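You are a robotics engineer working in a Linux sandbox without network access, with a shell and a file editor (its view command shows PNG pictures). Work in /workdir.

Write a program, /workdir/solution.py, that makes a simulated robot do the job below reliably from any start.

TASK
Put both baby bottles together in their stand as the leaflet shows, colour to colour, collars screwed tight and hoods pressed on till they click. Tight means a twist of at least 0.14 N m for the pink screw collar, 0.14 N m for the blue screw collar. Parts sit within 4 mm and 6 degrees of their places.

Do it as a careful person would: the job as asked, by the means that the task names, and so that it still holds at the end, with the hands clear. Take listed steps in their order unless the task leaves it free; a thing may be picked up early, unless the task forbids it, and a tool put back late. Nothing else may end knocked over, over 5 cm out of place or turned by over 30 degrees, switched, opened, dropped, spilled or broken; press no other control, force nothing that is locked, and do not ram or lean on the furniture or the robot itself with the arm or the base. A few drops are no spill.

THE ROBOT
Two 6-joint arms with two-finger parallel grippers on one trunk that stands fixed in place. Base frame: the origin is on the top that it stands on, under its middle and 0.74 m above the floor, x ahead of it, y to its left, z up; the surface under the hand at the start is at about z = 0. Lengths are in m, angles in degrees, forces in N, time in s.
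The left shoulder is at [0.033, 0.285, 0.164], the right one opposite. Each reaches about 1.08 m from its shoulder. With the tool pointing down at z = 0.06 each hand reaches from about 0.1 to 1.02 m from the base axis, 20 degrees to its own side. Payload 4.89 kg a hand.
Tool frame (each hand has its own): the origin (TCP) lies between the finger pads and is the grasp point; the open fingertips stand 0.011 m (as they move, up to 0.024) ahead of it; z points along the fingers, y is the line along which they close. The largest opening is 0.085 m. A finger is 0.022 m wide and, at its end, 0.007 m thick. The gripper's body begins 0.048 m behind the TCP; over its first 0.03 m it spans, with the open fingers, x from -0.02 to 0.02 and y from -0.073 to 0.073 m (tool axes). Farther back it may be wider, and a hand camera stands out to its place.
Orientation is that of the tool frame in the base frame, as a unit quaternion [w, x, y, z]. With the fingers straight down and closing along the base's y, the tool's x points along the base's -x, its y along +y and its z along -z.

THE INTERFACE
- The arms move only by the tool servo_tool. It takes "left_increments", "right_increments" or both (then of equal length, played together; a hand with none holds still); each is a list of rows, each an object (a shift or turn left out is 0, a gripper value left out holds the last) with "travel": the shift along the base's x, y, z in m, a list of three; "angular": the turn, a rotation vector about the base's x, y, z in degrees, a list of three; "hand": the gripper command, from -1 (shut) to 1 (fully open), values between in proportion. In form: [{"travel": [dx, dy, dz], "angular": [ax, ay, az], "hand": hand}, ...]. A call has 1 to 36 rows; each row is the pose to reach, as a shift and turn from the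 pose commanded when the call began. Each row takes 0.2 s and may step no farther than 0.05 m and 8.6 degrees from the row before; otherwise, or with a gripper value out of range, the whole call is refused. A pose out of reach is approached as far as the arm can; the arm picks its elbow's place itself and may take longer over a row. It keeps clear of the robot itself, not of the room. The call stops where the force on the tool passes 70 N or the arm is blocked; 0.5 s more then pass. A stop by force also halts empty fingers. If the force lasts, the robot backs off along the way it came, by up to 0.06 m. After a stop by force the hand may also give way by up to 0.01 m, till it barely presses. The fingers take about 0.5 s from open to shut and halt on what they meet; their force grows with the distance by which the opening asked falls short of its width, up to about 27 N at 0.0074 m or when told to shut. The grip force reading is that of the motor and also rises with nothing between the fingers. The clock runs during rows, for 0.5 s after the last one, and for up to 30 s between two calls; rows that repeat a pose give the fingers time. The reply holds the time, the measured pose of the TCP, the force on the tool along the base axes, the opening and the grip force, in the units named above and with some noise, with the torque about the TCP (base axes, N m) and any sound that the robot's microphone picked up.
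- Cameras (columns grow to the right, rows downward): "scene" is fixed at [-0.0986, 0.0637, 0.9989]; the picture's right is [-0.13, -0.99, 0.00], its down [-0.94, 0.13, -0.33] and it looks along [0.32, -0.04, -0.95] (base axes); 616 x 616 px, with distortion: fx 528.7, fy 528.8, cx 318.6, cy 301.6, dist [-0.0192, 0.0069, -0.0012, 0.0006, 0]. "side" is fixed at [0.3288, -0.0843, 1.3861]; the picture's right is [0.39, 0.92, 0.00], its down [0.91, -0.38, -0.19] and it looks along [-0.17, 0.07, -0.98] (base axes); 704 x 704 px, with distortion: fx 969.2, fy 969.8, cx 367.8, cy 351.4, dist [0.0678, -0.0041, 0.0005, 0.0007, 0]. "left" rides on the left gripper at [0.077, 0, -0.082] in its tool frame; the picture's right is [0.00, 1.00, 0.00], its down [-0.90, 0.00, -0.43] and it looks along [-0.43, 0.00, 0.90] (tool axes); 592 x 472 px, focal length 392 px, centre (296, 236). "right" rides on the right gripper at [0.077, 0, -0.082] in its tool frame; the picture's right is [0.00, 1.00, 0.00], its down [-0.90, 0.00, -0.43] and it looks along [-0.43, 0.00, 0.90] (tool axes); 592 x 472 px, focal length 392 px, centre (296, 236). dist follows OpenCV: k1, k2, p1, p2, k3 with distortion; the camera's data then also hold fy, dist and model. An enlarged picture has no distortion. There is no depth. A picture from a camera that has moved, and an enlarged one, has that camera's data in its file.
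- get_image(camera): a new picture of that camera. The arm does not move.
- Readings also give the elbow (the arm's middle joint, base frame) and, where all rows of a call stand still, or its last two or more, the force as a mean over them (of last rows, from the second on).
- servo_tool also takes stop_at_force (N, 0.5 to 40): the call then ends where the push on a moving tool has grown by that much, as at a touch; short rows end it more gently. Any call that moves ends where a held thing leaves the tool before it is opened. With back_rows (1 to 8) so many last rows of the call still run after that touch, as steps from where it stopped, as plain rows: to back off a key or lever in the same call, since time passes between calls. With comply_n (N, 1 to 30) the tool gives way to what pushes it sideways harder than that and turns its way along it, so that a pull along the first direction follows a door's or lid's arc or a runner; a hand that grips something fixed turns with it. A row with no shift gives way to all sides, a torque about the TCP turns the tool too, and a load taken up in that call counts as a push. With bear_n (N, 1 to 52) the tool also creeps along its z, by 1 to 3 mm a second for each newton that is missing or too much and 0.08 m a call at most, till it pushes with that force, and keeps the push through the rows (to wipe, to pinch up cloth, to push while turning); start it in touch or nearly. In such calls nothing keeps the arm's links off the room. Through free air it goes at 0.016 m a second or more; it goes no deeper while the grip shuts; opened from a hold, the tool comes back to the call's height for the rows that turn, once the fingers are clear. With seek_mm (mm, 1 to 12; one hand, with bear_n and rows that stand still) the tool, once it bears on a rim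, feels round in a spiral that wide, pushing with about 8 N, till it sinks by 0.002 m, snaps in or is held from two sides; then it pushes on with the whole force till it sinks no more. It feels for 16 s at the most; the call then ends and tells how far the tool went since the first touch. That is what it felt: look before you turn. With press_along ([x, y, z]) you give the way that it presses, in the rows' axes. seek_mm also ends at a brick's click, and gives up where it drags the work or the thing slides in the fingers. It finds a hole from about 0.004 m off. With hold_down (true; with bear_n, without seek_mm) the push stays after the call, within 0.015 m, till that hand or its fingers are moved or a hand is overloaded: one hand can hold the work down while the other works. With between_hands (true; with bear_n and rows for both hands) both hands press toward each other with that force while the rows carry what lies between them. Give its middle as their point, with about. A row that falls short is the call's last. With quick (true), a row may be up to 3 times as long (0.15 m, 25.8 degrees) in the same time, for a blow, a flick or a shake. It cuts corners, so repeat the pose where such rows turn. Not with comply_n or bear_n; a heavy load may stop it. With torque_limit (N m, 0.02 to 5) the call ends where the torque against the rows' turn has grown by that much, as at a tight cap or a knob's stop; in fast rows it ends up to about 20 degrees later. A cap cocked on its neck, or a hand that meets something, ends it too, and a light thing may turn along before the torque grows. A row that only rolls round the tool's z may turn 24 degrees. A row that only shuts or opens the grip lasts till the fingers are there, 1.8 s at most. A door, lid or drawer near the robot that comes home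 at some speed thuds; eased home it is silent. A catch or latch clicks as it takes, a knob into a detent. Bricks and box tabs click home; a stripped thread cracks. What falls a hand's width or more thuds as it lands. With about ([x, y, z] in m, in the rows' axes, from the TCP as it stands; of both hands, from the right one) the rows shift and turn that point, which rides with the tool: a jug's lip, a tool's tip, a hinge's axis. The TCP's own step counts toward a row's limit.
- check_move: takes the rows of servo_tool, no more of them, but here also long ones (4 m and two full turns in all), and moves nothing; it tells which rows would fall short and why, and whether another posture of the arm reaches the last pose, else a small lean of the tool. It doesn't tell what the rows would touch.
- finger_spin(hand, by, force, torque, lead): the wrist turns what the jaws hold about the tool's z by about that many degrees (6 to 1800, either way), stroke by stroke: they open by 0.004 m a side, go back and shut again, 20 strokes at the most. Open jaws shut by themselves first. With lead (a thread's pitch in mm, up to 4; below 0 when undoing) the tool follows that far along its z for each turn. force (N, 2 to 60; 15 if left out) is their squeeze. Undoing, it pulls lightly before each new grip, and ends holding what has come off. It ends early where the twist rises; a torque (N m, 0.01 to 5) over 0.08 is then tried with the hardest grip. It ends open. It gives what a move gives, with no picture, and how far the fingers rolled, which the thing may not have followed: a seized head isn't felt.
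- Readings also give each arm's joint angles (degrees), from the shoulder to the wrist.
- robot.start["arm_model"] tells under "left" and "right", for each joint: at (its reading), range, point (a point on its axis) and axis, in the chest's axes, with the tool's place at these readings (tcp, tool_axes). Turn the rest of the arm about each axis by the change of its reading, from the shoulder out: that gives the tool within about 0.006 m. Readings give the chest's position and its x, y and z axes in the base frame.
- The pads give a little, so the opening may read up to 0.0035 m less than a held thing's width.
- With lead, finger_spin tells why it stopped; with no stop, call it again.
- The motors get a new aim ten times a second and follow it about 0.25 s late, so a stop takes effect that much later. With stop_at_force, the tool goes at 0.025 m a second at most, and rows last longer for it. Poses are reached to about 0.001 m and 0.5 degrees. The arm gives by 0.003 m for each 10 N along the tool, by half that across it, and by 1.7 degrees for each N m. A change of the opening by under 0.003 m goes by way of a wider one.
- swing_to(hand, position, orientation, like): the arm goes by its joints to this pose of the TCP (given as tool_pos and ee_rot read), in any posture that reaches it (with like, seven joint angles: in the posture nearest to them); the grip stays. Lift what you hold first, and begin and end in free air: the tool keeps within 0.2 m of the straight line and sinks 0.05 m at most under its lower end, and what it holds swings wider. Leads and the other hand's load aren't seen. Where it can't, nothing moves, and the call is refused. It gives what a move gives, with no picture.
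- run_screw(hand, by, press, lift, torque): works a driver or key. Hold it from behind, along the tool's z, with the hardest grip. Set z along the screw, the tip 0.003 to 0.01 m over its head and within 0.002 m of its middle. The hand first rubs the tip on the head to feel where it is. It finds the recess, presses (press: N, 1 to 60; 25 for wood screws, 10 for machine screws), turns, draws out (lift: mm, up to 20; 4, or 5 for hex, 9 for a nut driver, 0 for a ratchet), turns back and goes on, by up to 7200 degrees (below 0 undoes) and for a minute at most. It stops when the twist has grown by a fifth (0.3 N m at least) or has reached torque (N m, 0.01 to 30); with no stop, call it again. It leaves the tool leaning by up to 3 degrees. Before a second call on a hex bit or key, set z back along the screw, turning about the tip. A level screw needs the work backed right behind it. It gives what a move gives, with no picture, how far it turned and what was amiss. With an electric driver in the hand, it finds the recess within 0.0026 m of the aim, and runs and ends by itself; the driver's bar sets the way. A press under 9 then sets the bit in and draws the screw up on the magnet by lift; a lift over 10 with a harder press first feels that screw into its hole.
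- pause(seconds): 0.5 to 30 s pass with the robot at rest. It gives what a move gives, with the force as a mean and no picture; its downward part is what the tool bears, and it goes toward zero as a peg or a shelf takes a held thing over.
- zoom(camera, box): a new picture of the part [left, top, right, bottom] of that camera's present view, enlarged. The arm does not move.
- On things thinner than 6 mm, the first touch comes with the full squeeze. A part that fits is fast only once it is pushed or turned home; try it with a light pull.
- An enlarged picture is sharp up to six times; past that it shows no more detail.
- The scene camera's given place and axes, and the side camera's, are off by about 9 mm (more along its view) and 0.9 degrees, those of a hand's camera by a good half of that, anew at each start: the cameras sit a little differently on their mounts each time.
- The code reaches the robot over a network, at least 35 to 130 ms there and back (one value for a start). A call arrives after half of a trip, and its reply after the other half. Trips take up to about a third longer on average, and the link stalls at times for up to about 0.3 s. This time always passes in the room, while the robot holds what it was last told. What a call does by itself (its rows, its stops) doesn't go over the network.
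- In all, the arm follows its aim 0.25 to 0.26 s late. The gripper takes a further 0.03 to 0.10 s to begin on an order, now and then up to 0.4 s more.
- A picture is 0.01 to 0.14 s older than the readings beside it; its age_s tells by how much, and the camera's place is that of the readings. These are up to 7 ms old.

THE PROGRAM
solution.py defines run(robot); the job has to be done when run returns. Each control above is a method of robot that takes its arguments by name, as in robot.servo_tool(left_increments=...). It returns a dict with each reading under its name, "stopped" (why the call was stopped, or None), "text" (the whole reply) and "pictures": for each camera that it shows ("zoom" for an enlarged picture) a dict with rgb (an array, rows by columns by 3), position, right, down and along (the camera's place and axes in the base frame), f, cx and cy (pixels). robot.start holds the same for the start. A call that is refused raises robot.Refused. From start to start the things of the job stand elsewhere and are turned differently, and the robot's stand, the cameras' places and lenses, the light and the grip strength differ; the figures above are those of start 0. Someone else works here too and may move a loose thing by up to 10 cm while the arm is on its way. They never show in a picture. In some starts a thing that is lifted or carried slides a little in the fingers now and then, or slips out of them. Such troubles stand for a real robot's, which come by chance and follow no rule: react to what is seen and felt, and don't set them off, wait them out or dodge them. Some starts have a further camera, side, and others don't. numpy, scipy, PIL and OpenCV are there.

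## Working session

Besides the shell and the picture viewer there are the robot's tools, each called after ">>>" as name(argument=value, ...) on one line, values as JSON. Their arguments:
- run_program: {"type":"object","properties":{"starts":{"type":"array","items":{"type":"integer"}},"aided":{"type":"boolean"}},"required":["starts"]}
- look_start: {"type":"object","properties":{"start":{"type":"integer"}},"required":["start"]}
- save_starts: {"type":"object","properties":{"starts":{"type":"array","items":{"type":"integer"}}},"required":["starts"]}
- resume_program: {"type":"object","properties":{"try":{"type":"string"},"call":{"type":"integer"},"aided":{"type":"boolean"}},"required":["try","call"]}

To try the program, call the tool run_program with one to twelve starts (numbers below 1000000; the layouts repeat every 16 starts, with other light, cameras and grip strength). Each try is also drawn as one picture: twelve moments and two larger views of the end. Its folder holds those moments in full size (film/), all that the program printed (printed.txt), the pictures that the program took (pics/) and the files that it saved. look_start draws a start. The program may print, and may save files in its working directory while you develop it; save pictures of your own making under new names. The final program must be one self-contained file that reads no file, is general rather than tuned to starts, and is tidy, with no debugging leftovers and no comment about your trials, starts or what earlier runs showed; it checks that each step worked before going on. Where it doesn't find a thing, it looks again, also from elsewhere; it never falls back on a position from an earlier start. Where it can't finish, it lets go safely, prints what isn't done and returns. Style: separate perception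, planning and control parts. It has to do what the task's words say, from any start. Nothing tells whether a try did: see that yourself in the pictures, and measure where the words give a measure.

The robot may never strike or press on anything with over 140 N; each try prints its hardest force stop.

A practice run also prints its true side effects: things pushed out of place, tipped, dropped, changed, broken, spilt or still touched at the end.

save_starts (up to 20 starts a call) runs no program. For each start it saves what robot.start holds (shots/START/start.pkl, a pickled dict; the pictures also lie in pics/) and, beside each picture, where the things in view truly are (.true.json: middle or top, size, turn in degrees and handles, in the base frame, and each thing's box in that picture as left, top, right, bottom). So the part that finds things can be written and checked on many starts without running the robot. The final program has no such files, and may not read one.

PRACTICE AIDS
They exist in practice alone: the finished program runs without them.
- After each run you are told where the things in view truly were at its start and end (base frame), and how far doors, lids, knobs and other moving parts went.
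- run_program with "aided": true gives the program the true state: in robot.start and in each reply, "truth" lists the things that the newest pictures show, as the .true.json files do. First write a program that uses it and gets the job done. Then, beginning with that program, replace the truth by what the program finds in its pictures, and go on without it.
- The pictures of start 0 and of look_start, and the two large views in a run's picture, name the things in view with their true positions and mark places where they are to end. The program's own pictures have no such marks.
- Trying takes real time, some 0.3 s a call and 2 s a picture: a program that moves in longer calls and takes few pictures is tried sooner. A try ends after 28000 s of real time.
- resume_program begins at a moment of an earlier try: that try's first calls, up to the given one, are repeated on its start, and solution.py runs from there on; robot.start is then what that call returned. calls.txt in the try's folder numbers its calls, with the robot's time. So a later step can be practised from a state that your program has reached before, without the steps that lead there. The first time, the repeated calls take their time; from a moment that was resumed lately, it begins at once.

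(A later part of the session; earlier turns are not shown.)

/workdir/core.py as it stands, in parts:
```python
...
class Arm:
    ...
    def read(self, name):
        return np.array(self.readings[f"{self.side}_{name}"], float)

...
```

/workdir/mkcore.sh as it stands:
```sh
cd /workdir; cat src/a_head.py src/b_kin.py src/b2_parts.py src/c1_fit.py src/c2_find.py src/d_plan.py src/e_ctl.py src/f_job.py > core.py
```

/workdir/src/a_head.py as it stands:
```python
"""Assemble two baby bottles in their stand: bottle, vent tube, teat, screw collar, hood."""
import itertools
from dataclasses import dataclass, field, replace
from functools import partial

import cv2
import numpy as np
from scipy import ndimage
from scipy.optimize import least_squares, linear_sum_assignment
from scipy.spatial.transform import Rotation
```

>>> run_program(starts=[56,57,58,59,60,61,62,63], aided=true)

```text
start 56: the program ran to its end; ended at 791 s after 318 calls; force stops 0; side effects: none; picture: runs/023_start56/film.png
truly, at the start (base frame, m): bottle stand middle [0.201, -0.061, 0.018], turned -90.0 degrees; pink baby bottle middle [0.266, -0.248, 0.061], turned -95.0 degrees; green vent tube middle [0.276, 0.181, 0.058], turned -70.0 degrees; bottle teat middle [-0.016, 0.268, 0.024], turned -66.0 degrees; blue baby bottle middle [0.098, 0.079, 0.061], turned -111.0 degrees; green vent tube middle [0.302, 0.109, 0.058], turned -70.0 degrees; bottle teat middle [0.164, 0.302, 0.024], turned -76.0 degrees; pink screw collar middle [0.118, 0.17, 0.013], turned -95.0 degrees; pink bottle hood middle [0.156, -0.316, 0.026], turned -89.0 degrees; blue screw collar middle [0.019, -0.262, 0.013], turned -84.0 degrees; blue bottle hood middle [0.387, -0.249, 0.026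], turned -90.0 degrees; leaflet middle [0.482, 0.054, 0.133], turned -84.0 degrees; draining rack middle [0.289, 0.145, 0.039], turned -70.0 degrees
truly, at the end (base frame, m): bottle stand middle [0.201, -0.061, 0.018], turned -90.0 degrees; pink baby bottle middle [0.201, -0.003, 0.071], turned -5.0 degrees; green vent tube middle [0.276, 0.181, 0.058], turned -70.0 degrees; bottle teat middle [-0.016, 0.268, 0.024], turned -66.0 degrees; blue baby bottle middle [0.202, -0.119, 0.071], turned -91.0 degrees; green vent tube middle [0.244, 0.089, 0.042], turned -81.0 degrees; bottle teat middle [0.164, 0.302, 0.024], turned -76.0 degrees; pink screw collar middle [0.118, 0.17, 0.013], turned -95.0 degrees; pink bottle hood middle [0.156, -0.316, 0.026], turned -89.0 degrees; blue screw collar middle [0.019, -0.262, 0.013], turned -84.0 degrees; blue bottle hood middle [0.387, -0.249, 0.026], turned -90.0 degrees; draining rack middle [0.289, 0.145, 0.039], turned -70.0 degrees; leaflet middle [0.482, 0.054, 0.133], turned -84.0 degrees
Stopped: no way to grasp the green vent. Not done: put the vent of the pink bottle in place; put the vent of the blue bottle in place, and the steps after that.

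start 57: the program ran to its end; ended at 604 s after 210 calls; force stops 0; side effects: none; picture: runs/023_start57/film.png
truly, at the start (base frame, m): bottle stand middle [0.121, 0.024, 0.018], turned -91.0 degrees; pink baby bottle middle [0.268, -0.138, 0.061], turned -66.0 degrees; green vent tube middle [0.239, 0.263, 0.058], turned -76.0 degrees; bottle teat middle [0.045, 0.2, 0.024], turned -80.0 degrees; blue baby bottle middle [0.141, 0.196, 0.061], turned -57.0 degrees; green vent tube middle [0.258, 0.19, 0.058], turned -76.0 degrees; bottle teat middle [0.027, 0.27, 0.024], turned -103.0 degrees; pink screw collar middle [-0.054, 0.103, 0.013], turned -121.0 degrees; pink bottle hood middle [0.176, -0.193, 0.026], turned -79.0 degrees; blue screw collar middle [-0.025, -0.128, 0.013], turned -70.0 degrees; blue bottle hood middle [0.34, -0.279, 0.026], turned -74.0 degrees; leaflet middle [0.448, 0.052, 0.133], turned -88.0 degrees; draining rack middle [0.249, 0.227, 0.039], turned -76.0 degrees
truly, at the end (base frame, m): bottle stand middle [0.121, 0.024, 0.018], turned -91.0 degrees; pink baby bottle middle [0.14, -0.118, 0.029], turned 106.0 degrees; green vent tube middle [0.239, 0.263, 0.058], turned -76.0 degrees; bottle teat middle [0.045, 0.2, 0.024], turned -80.0 degrees; blue baby bottle middle [0.119, -0.035, 0.071], turned -97.0 degrees; green vent tube middle [0.258, 0.19, 0.058], turned -76.0 degrees; bottle teat middle [0.027, 0.27, 0.024], turned -103.0 degrees; pink screw collar middle [-0.054, 0.103, 0.013], turned -121.0 degrees; pink bottle hood middle [0.114, -0.24, 0.026], turned -72.0 degrees; blue screw collar middle [-0.025, -0.128, 0.013], turned -70.0 degrees; blue bottle hood middle [0.34, -0.279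, 0.026], turned -74.0 degrees; draining rack middle [0.249, 0.227, 0.039], turned -76.0 degrees
Stopped: no way to grasp the pink bottle. Not done: put the bottle of the pink bottle in place, and the steps after that.

start 58: the program ran to its end; ended at 245 s after 95 calls; force stops 0; side effects: feed bottle pink is still touched; picture: runs/023_start58/film.png
truly, at the start (base frame, m): bottle stand middle [0.14, -0.061, 0.018], turned -108.0 degrees; pink baby bottle middle [0.337, -0.156, 0.061], turned -91.0 degrees; green vent tube middle [0.306, 0.274, 0.058], turned -110.0 degrees; bottle teat middle [0.017, 0.224, 0.024], turned -69.0 degrees; blue baby bottle middle [0.279, 0.06, 0.061], turned -54.0 degrees; green vent tube middle [0.28, 0.203, 0.058], turned -110.0 degrees; bottle teat middle [0.149, 0.214, 0.024], turned -116.0 degrees; pink screw collar middle [0.158, 0.116, 0.013], turned -124.0 degrees; pink bottle hood middle [0.158, -0.237, 0.026], turned -77.0 degrees; blue screw collar middle [0.004, -0.248, 0.013], turned -103.0 degrees; blue bottle hood middle [0.247, -0.396, 0.026], turned -84.0 degrees; leaflet middle [0.491, -0.032, 0.133], turned -91.0 degrees; draining rack middle [0.293, 0.238, 0.039], turned -110.0 degrees
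truly, at the end (base frame, m): bottle stand middle [0.14, -0.061, 0.018], turned -108.0 degrees; pink baby bottle middle [0.26, -0.219, 0.061], turned -115.0 degrees; green vent tube middle [0.306, 0.274, 0.058], turned -110.0 degrees; bottle teat middle [0.017, 0.224, 0.024], turned -69.0 degrees; blue baby bottle middle [0.279, 0.06, 0.061], turned -54.0 degrees; green vent tube middle [0.28, 0.203, 0.058], turned -110.0 degrees; bottle teat middle [0.149, 0.214, 0.024], turned -116.0 degrees; pink screw collar middle [0.158, 0.116, 0.013], turned -124.0 degrees; pink bottle hood middle [0.099, -0.279, 0.026], turned -54.0 degrees; blue screw collar middle [0.004, -0.248, 0.013], turned -103.0 degrees; blue bottle hood middle [0.247, -0.396, 0.026], turned -84.0 degrees; leaflet middle [0.491, -0.032, 0.133], turned -91.0 degrees
FAILED KeyError('p')

start 59: the program ran to its end; ended at 540 s after 249 calls; force stops 0; side effects: none; picture: runs/023_start59/film.png
truly, at the start (base frame, m): bottle stand middle [0.175, -0.023, 0.018], turned -68.0 degrees; pink baby bottle middle [0.245, -0.248, 0.061], turned -86.0 degrees; green vent tube middle [0.362, 0.25, 0.058], turned -111.0 degrees; bottle teat middle [0.064, 0.265, 0.024], turned -61.0 degrees; blue baby bottle middle [0.205, 0.175, 0.061], turned -123.0 degrees; green vent tube middle [0.335, 0.179, 0.058], turned -111.0 degrees; bottle teat middle [0.238, 0.276, 0.024], turned -70.0 degrees; pink screw collar middle [0.025, 0.169, 0.013], turned -87.0 degrees; pink bottle hood middle [0.17, -0.363, 0.026], turned -87.0 degrees; blue screw collar middle [0.113, -0.24, 0.013], turned -114.0 degrees; blue bottle hood middle [0.245, -0.336, 0.026], turned -92.0 degrees; draining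 rack middle [0.349, 0.215, 0.039], turned -111.0 degrees; leaflet middle [0.412, -0.133, 0.133], turned -92.0 degrees
truly, at the end (base frame, m): bottle stand middle [0.175, -0.023, 0.018], turned -68.0 degrees; pink baby bottle middle [0.152, 0.031, 0.071], turned -82.0 degrees; green vent tube middle [0.362, 0.25, 0.058], turned -111.0 degrees; bottle teat middle [0.064, 0.265, 0.024], turned -61.0 degrees; blue baby bottle middle [0.198, -0.077, 0.071], turned -153.0 degrees; green vent tube middle [0.279, 0.2, 0.042], turned -113.0 degrees; bottle teat middle [0.238, 0.276, 0.024], turned -70.0 degrees; pink screw collar middle [0.025, 0.169, 0.013], turned -87.0 degrees; pink bottle hood middle [0.17, -0.363, 0.026], turned -87.0 degrees; blue screw collar middle [0.113, -0.24, 0.013], turned -114.0 degrees; blue bottle hood middle [0.245, -0.336, 0.026], turned -92.0 degrees; draining rack middle [0.349, 0.215, 0.039], turned -111.0 degrees; leaflet middle [0.412, -0.133, 0.133], turned -92.0 degrees
Stopped: the green vent is no longer where it was. Not done: put the vent of the pink bottle in place; put the vent of the blue bottle in place, and the steps after that.

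start 60: the program ran to its end; ended at 559 s after 208 calls; force stops 0; side effects: none; picture: runs/023_start60/film.png
truly, at the start (base frame, m): bottle stand middle [0.152, -0.009, 0.018], turned -115.0 degrees; pink baby bottle middle [0.304, -0.224, 0.061], turned -103.0 degrees; green vent tube middle [0.283, 0.292, 0.058], turned -86.0 degrees; blue baby bottle middle [0.151, 0.186, 0.061], turned -111.0 degrees; green vent tube middle [0.289, 0.216, 0.058], turned -86.0 degrees; bottle teat middle [0.148, 0.302, 0.024], turned -91.0 degrees; pink screw collar middle [-0.011, 0.154, 0.013], turned -94.0 degrees; pink bottle hood middle [0.186, -0.246, 0.026], turned -94.0 degrees; blue screw collar middle [0.076, -0.254, 0.013], turned -69.0 degrees; blue bottle hood middle [0.324, -0.322, 0.026], turned -57.0 degrees; draining rack middle [0.286, 0.254, 0.039], turned -86.0 degrees; leaflet middle [0.46, 0.059, 0.133], turned -95.0 degrees
truly, at the end (base frame, m): bottle stand middle [0.152, -0.009, 0.018], turned -115.0 degrees; pink baby bottle middle [0.223, -0.322, 0.029], turned -40.0 degrees; green vent tube middle [0.283, 0.292, 0.058], turned -86.0 degrees; bottle teat middle [0.07, 0.3, 0.024], turned -109.0 degrees; blue baby bottle middle [0.128, -0.062, 0.071], turned -102.0 degrees; green vent tube middle [0.289, 0.216, 0.058], turned -86.0 degrees; bottle teat middle [0.148, 0.302, 0.024], turned -91.0 degrees; pink screw collar middle [-0.011, 0.154, 0.013], turned -94.0 degrees; pink bottle hood middle [0.186, -0.246, 0.026], turned -94.0 degrees; blue screw collar middle [0.076, -0.254, 0.013], turned -69.0 degrees; blue bottle hood middle [0.324, -0.322, 0.026], turned -57.0 degrees; draining rack middle [0.286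, 0.254, 0.039], turned -86.0 degrees; leaflet middle [0.46, 0.059, 0.133], turned -95.0 degrees
Stopped: no way to grasp the pink bottle. Not done: put the bottle of the pink bottle in place, and the steps after that.

start 61: the program ran to its end; ended at 538 s after 208 calls; force stops 0; side effects: none; picture: runs/023_start61/film.png
truly, at the start (base frame, m): bottle stand middle [0.17, -0.027, 0.018], turned -69.0 degrees; pink baby bottle middle [0.258, -0.242, 0.061], turned -87.0 degrees; green vent tube middle [0.288, 0.22, 0.058], turned -108.0 degrees; bottle teat middle [0.073, 0.178, 0.024], turned -100.0 degrees; blue baby bottle middle [0.156, 0.173, 0.061], turned -97.0 degrees; green vent tube middle [0.265, 0.147, 0.058], turned -108.0 degrees; bottle teat middle [0.115, 0.296, 0.024], turned -58.0 degrees; pink screw collar middle [-0.003, 0.159, 0.013], turned -91.0 degrees; pink bottle hood middle [0.147, -0.2, 0.026], turned -118.0 degrees; blue screw collar middle [0.014, -0.209, 0.013], turned -126.0 degrees; blue bottle hood middle [0.183, -0.365, 0.026], turned -74.0 degrees; leaflet middle [0.426, -0.156, 0.133], turned -96.0 degrees; draining rack middle [0.277, 0.184, 0.039], turned -108.0 degrees
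truly, at the end (base frame, m): bottle stand middle [0.17, -0.027, 0.018], turned -69.0 degrees; pink baby bottle middle [0.262, -0.136, 0.029], turned 142.0 degrees; green vent tube middle [0.288, 0.22, 0.058], turned -108.0 degrees; bottle teat middle [0.073, 0.178, 0.024], turned -100.0 degrees; blue baby bottle middle [0.19, -0.081, 0.071], turned -116.0 degrees; green vent tube middle [0.265, 0.147, 0.058], turned -108.0 degrees; bottle teat middle [0.115, 0.296, 0.024], turned -58.0 degrees; pink screw collar middle [-0.003, 0.159, 0.013], turned -91.0 degrees; pink bottle hood middle [0.147, -0.2, 0.026], turned -118.0 degrees; blue screw collar middle [0.014, -0.209, 0.013], turned -126.0 degrees; blue bottle hood middle [0.183, -0.365, 0.026], turned -74.0 degrees; leaflet middle [0.427, -0.156, 0.133], turned -96.0 degrees; draining rack middle [0.277, 0.184, 0.039], turned -108.0 degrees
Stopped: no way to grasp the pink bottle. Not done: put the bottle of the pink bottle in place, and the steps after that.

start 62: the program ran to its end; ended at 193 s after 76 calls; force stops 0; side effects: feed bottle pink is still touched; picture: runs/023_start62/film.png
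truly, at the start (base frame, m): bottle stand middle [0.189, -0.008, 0.018], turned -67.0 degrees; pink baby bottle middle [0.272, -0.205, 0.061], turned -127.0 degrees; green vent tube middle [0.268, 0.283, 0.058], turned -96.0 degrees; bottle teat middle [0.024, 0.238, 0.024], turned -95.0 degrees; blue baby bottle middle [0.132, 0.178, 0.061], turned -90.0 degrees; green vent tube middle [0.26, 0.207, 0.058], turned -96.0 degrees; bottle teat middle [0.175, 0.265, 0.024], turned -96.0 degrees; pink screw collar middle [0.001, 0.126, 0.013], turned -63.0 degrees; pink bottle hood middle [0.175, -0.339, 0.026], turned -72.0 degrees; blue screw collar middle [0.068, -0.24, 0.013], turned -69.0 degrees; blue bottle hood middle [0.179, -0.243, 0.026], turned -90.0 degrees; leaflet middle [0.47, -0.126, 0.133], turned -92.0 degrees; draining rack middle [0.264, 0.245, 0.039], turned -96.0 degrees
truly, at the end (base frame, m): bottle stand middle [0.189, -0.008, 0.018], turned -67.0 degrees; pink baby bottle middle [0.281, -0.179, 0.061], turned -88.0 degrees; green vent tube middle [0.268, 0.283, 0.058], turned -96.0 degrees; bottle teat middle [0.024, 0.238, 0.024], turned -95.0 degrees; blue baby bottle middle [0.132, 0.178, 0.061], turned -90.0 degrees; green vent tube middle [0.26, 0.207, 0.058], turned -96.0 degrees; bottle teat middle [0.175, 0.265, 0.024], turned -96.0 degrees; pink screw collar middle [0.001, 0.126, 0.013], turned -63.0 degrees; pink bottle hood middle [0.175, -0.339, 0.026], turned -72.0 degrees; blue screw collar middle [0.068, -0.24, 0.013], turned -69.0 degrees; blue bottle hood middle [0.179, -0.243, 0.026], turned -90.0 degrees; leaflet middle [0.47, -0.126, 0.133], turned -92.0 degrees; draining rack middle [0.264, 0.245, 0.039], turned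 -96.0 degrees
FAILED KeyError('p')

start 63: the program ran to its end; ended at 530 s after 209 calls; force stops 0; side effects: none; picture: runs/023_start63/film.png
truly, at the start (base frame, m): bottle stand middle [0.172, -0.002, 0.018], turned -85.0 degrees; pink baby bottle middle [0.225, -0.175, 0.061], turned -119.0 degrees; green vent tube middle [0.247, 0.258, 0.058], turned -82.0 degrees; bottle teat middle [0.056, 0.266, 0.024], turned -101.0 degrees; blue baby bottle middle [0.143, 0.171, 0.061], turned -94.0 degrees; green vent tube middle [0.258, 0.183, 0.058], turned -82.0 degrees; bottle teat middle [0.162, 0.252, 0.024], turned -91.0 degrees; pink screw collar middle [0.036, 0.16, 0.013], turned -119.0 degrees; pink bottle hood middle [0.155, -0.294, 0.026], turned -69.0 degrees; blue screw collar middle [0.106, -0.177, 0.013], turned -125.0 degrees; blue bottle hood middle [0.276, -0.284, 0.026], turned -116.0 degrees; leaflet middle [0.451, 0.026, 0.133], turned -82.0 degrees; draining rack middle [0.253, 0.221, 0.039], turned -82.0 degrees
truly, at the end (base frame, m): bottle stand middle [0.172, -0.002, 0.018], turned -85.0 degrees; pink baby bottle middle [0.119, -0.233, 0.029], turned -69.0 degrees; green vent tube middle [0.247, 0.258, 0.058], turned -82.0 degrees; bottle teat middle [0.056, 0.266, 0.024], turned -101.0 degrees; blue baby bottle middle [0.176, -0.06, 0.071], turned -113.0 degrees; green vent tube middle [0.258, 0.183, 0.058], turned -82.0 degrees; bottle teat middle [0.162, 0.252, 0.024], turned -91.0 degrees; pink screw collar middle [0.036, 0.16, 0.013], turned -119.0 degrees; pink bottle hood middle [0.155, -0.294, 0.026], turned -69.0 degrees; blue screw collar middle [0.103, -0.174, 0.013], turned -127.0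 degrees; blue bottle hood middle [0.276, -0.284, 0.026], turned -116.0 degrees; draining rack middle [0.253, 0.221, 0.039], turned -82.0 degrees
Stopped: no way to grasp the pink bottle. Not done: put the bottle of the pink bottle in place, and the steps after that.
```

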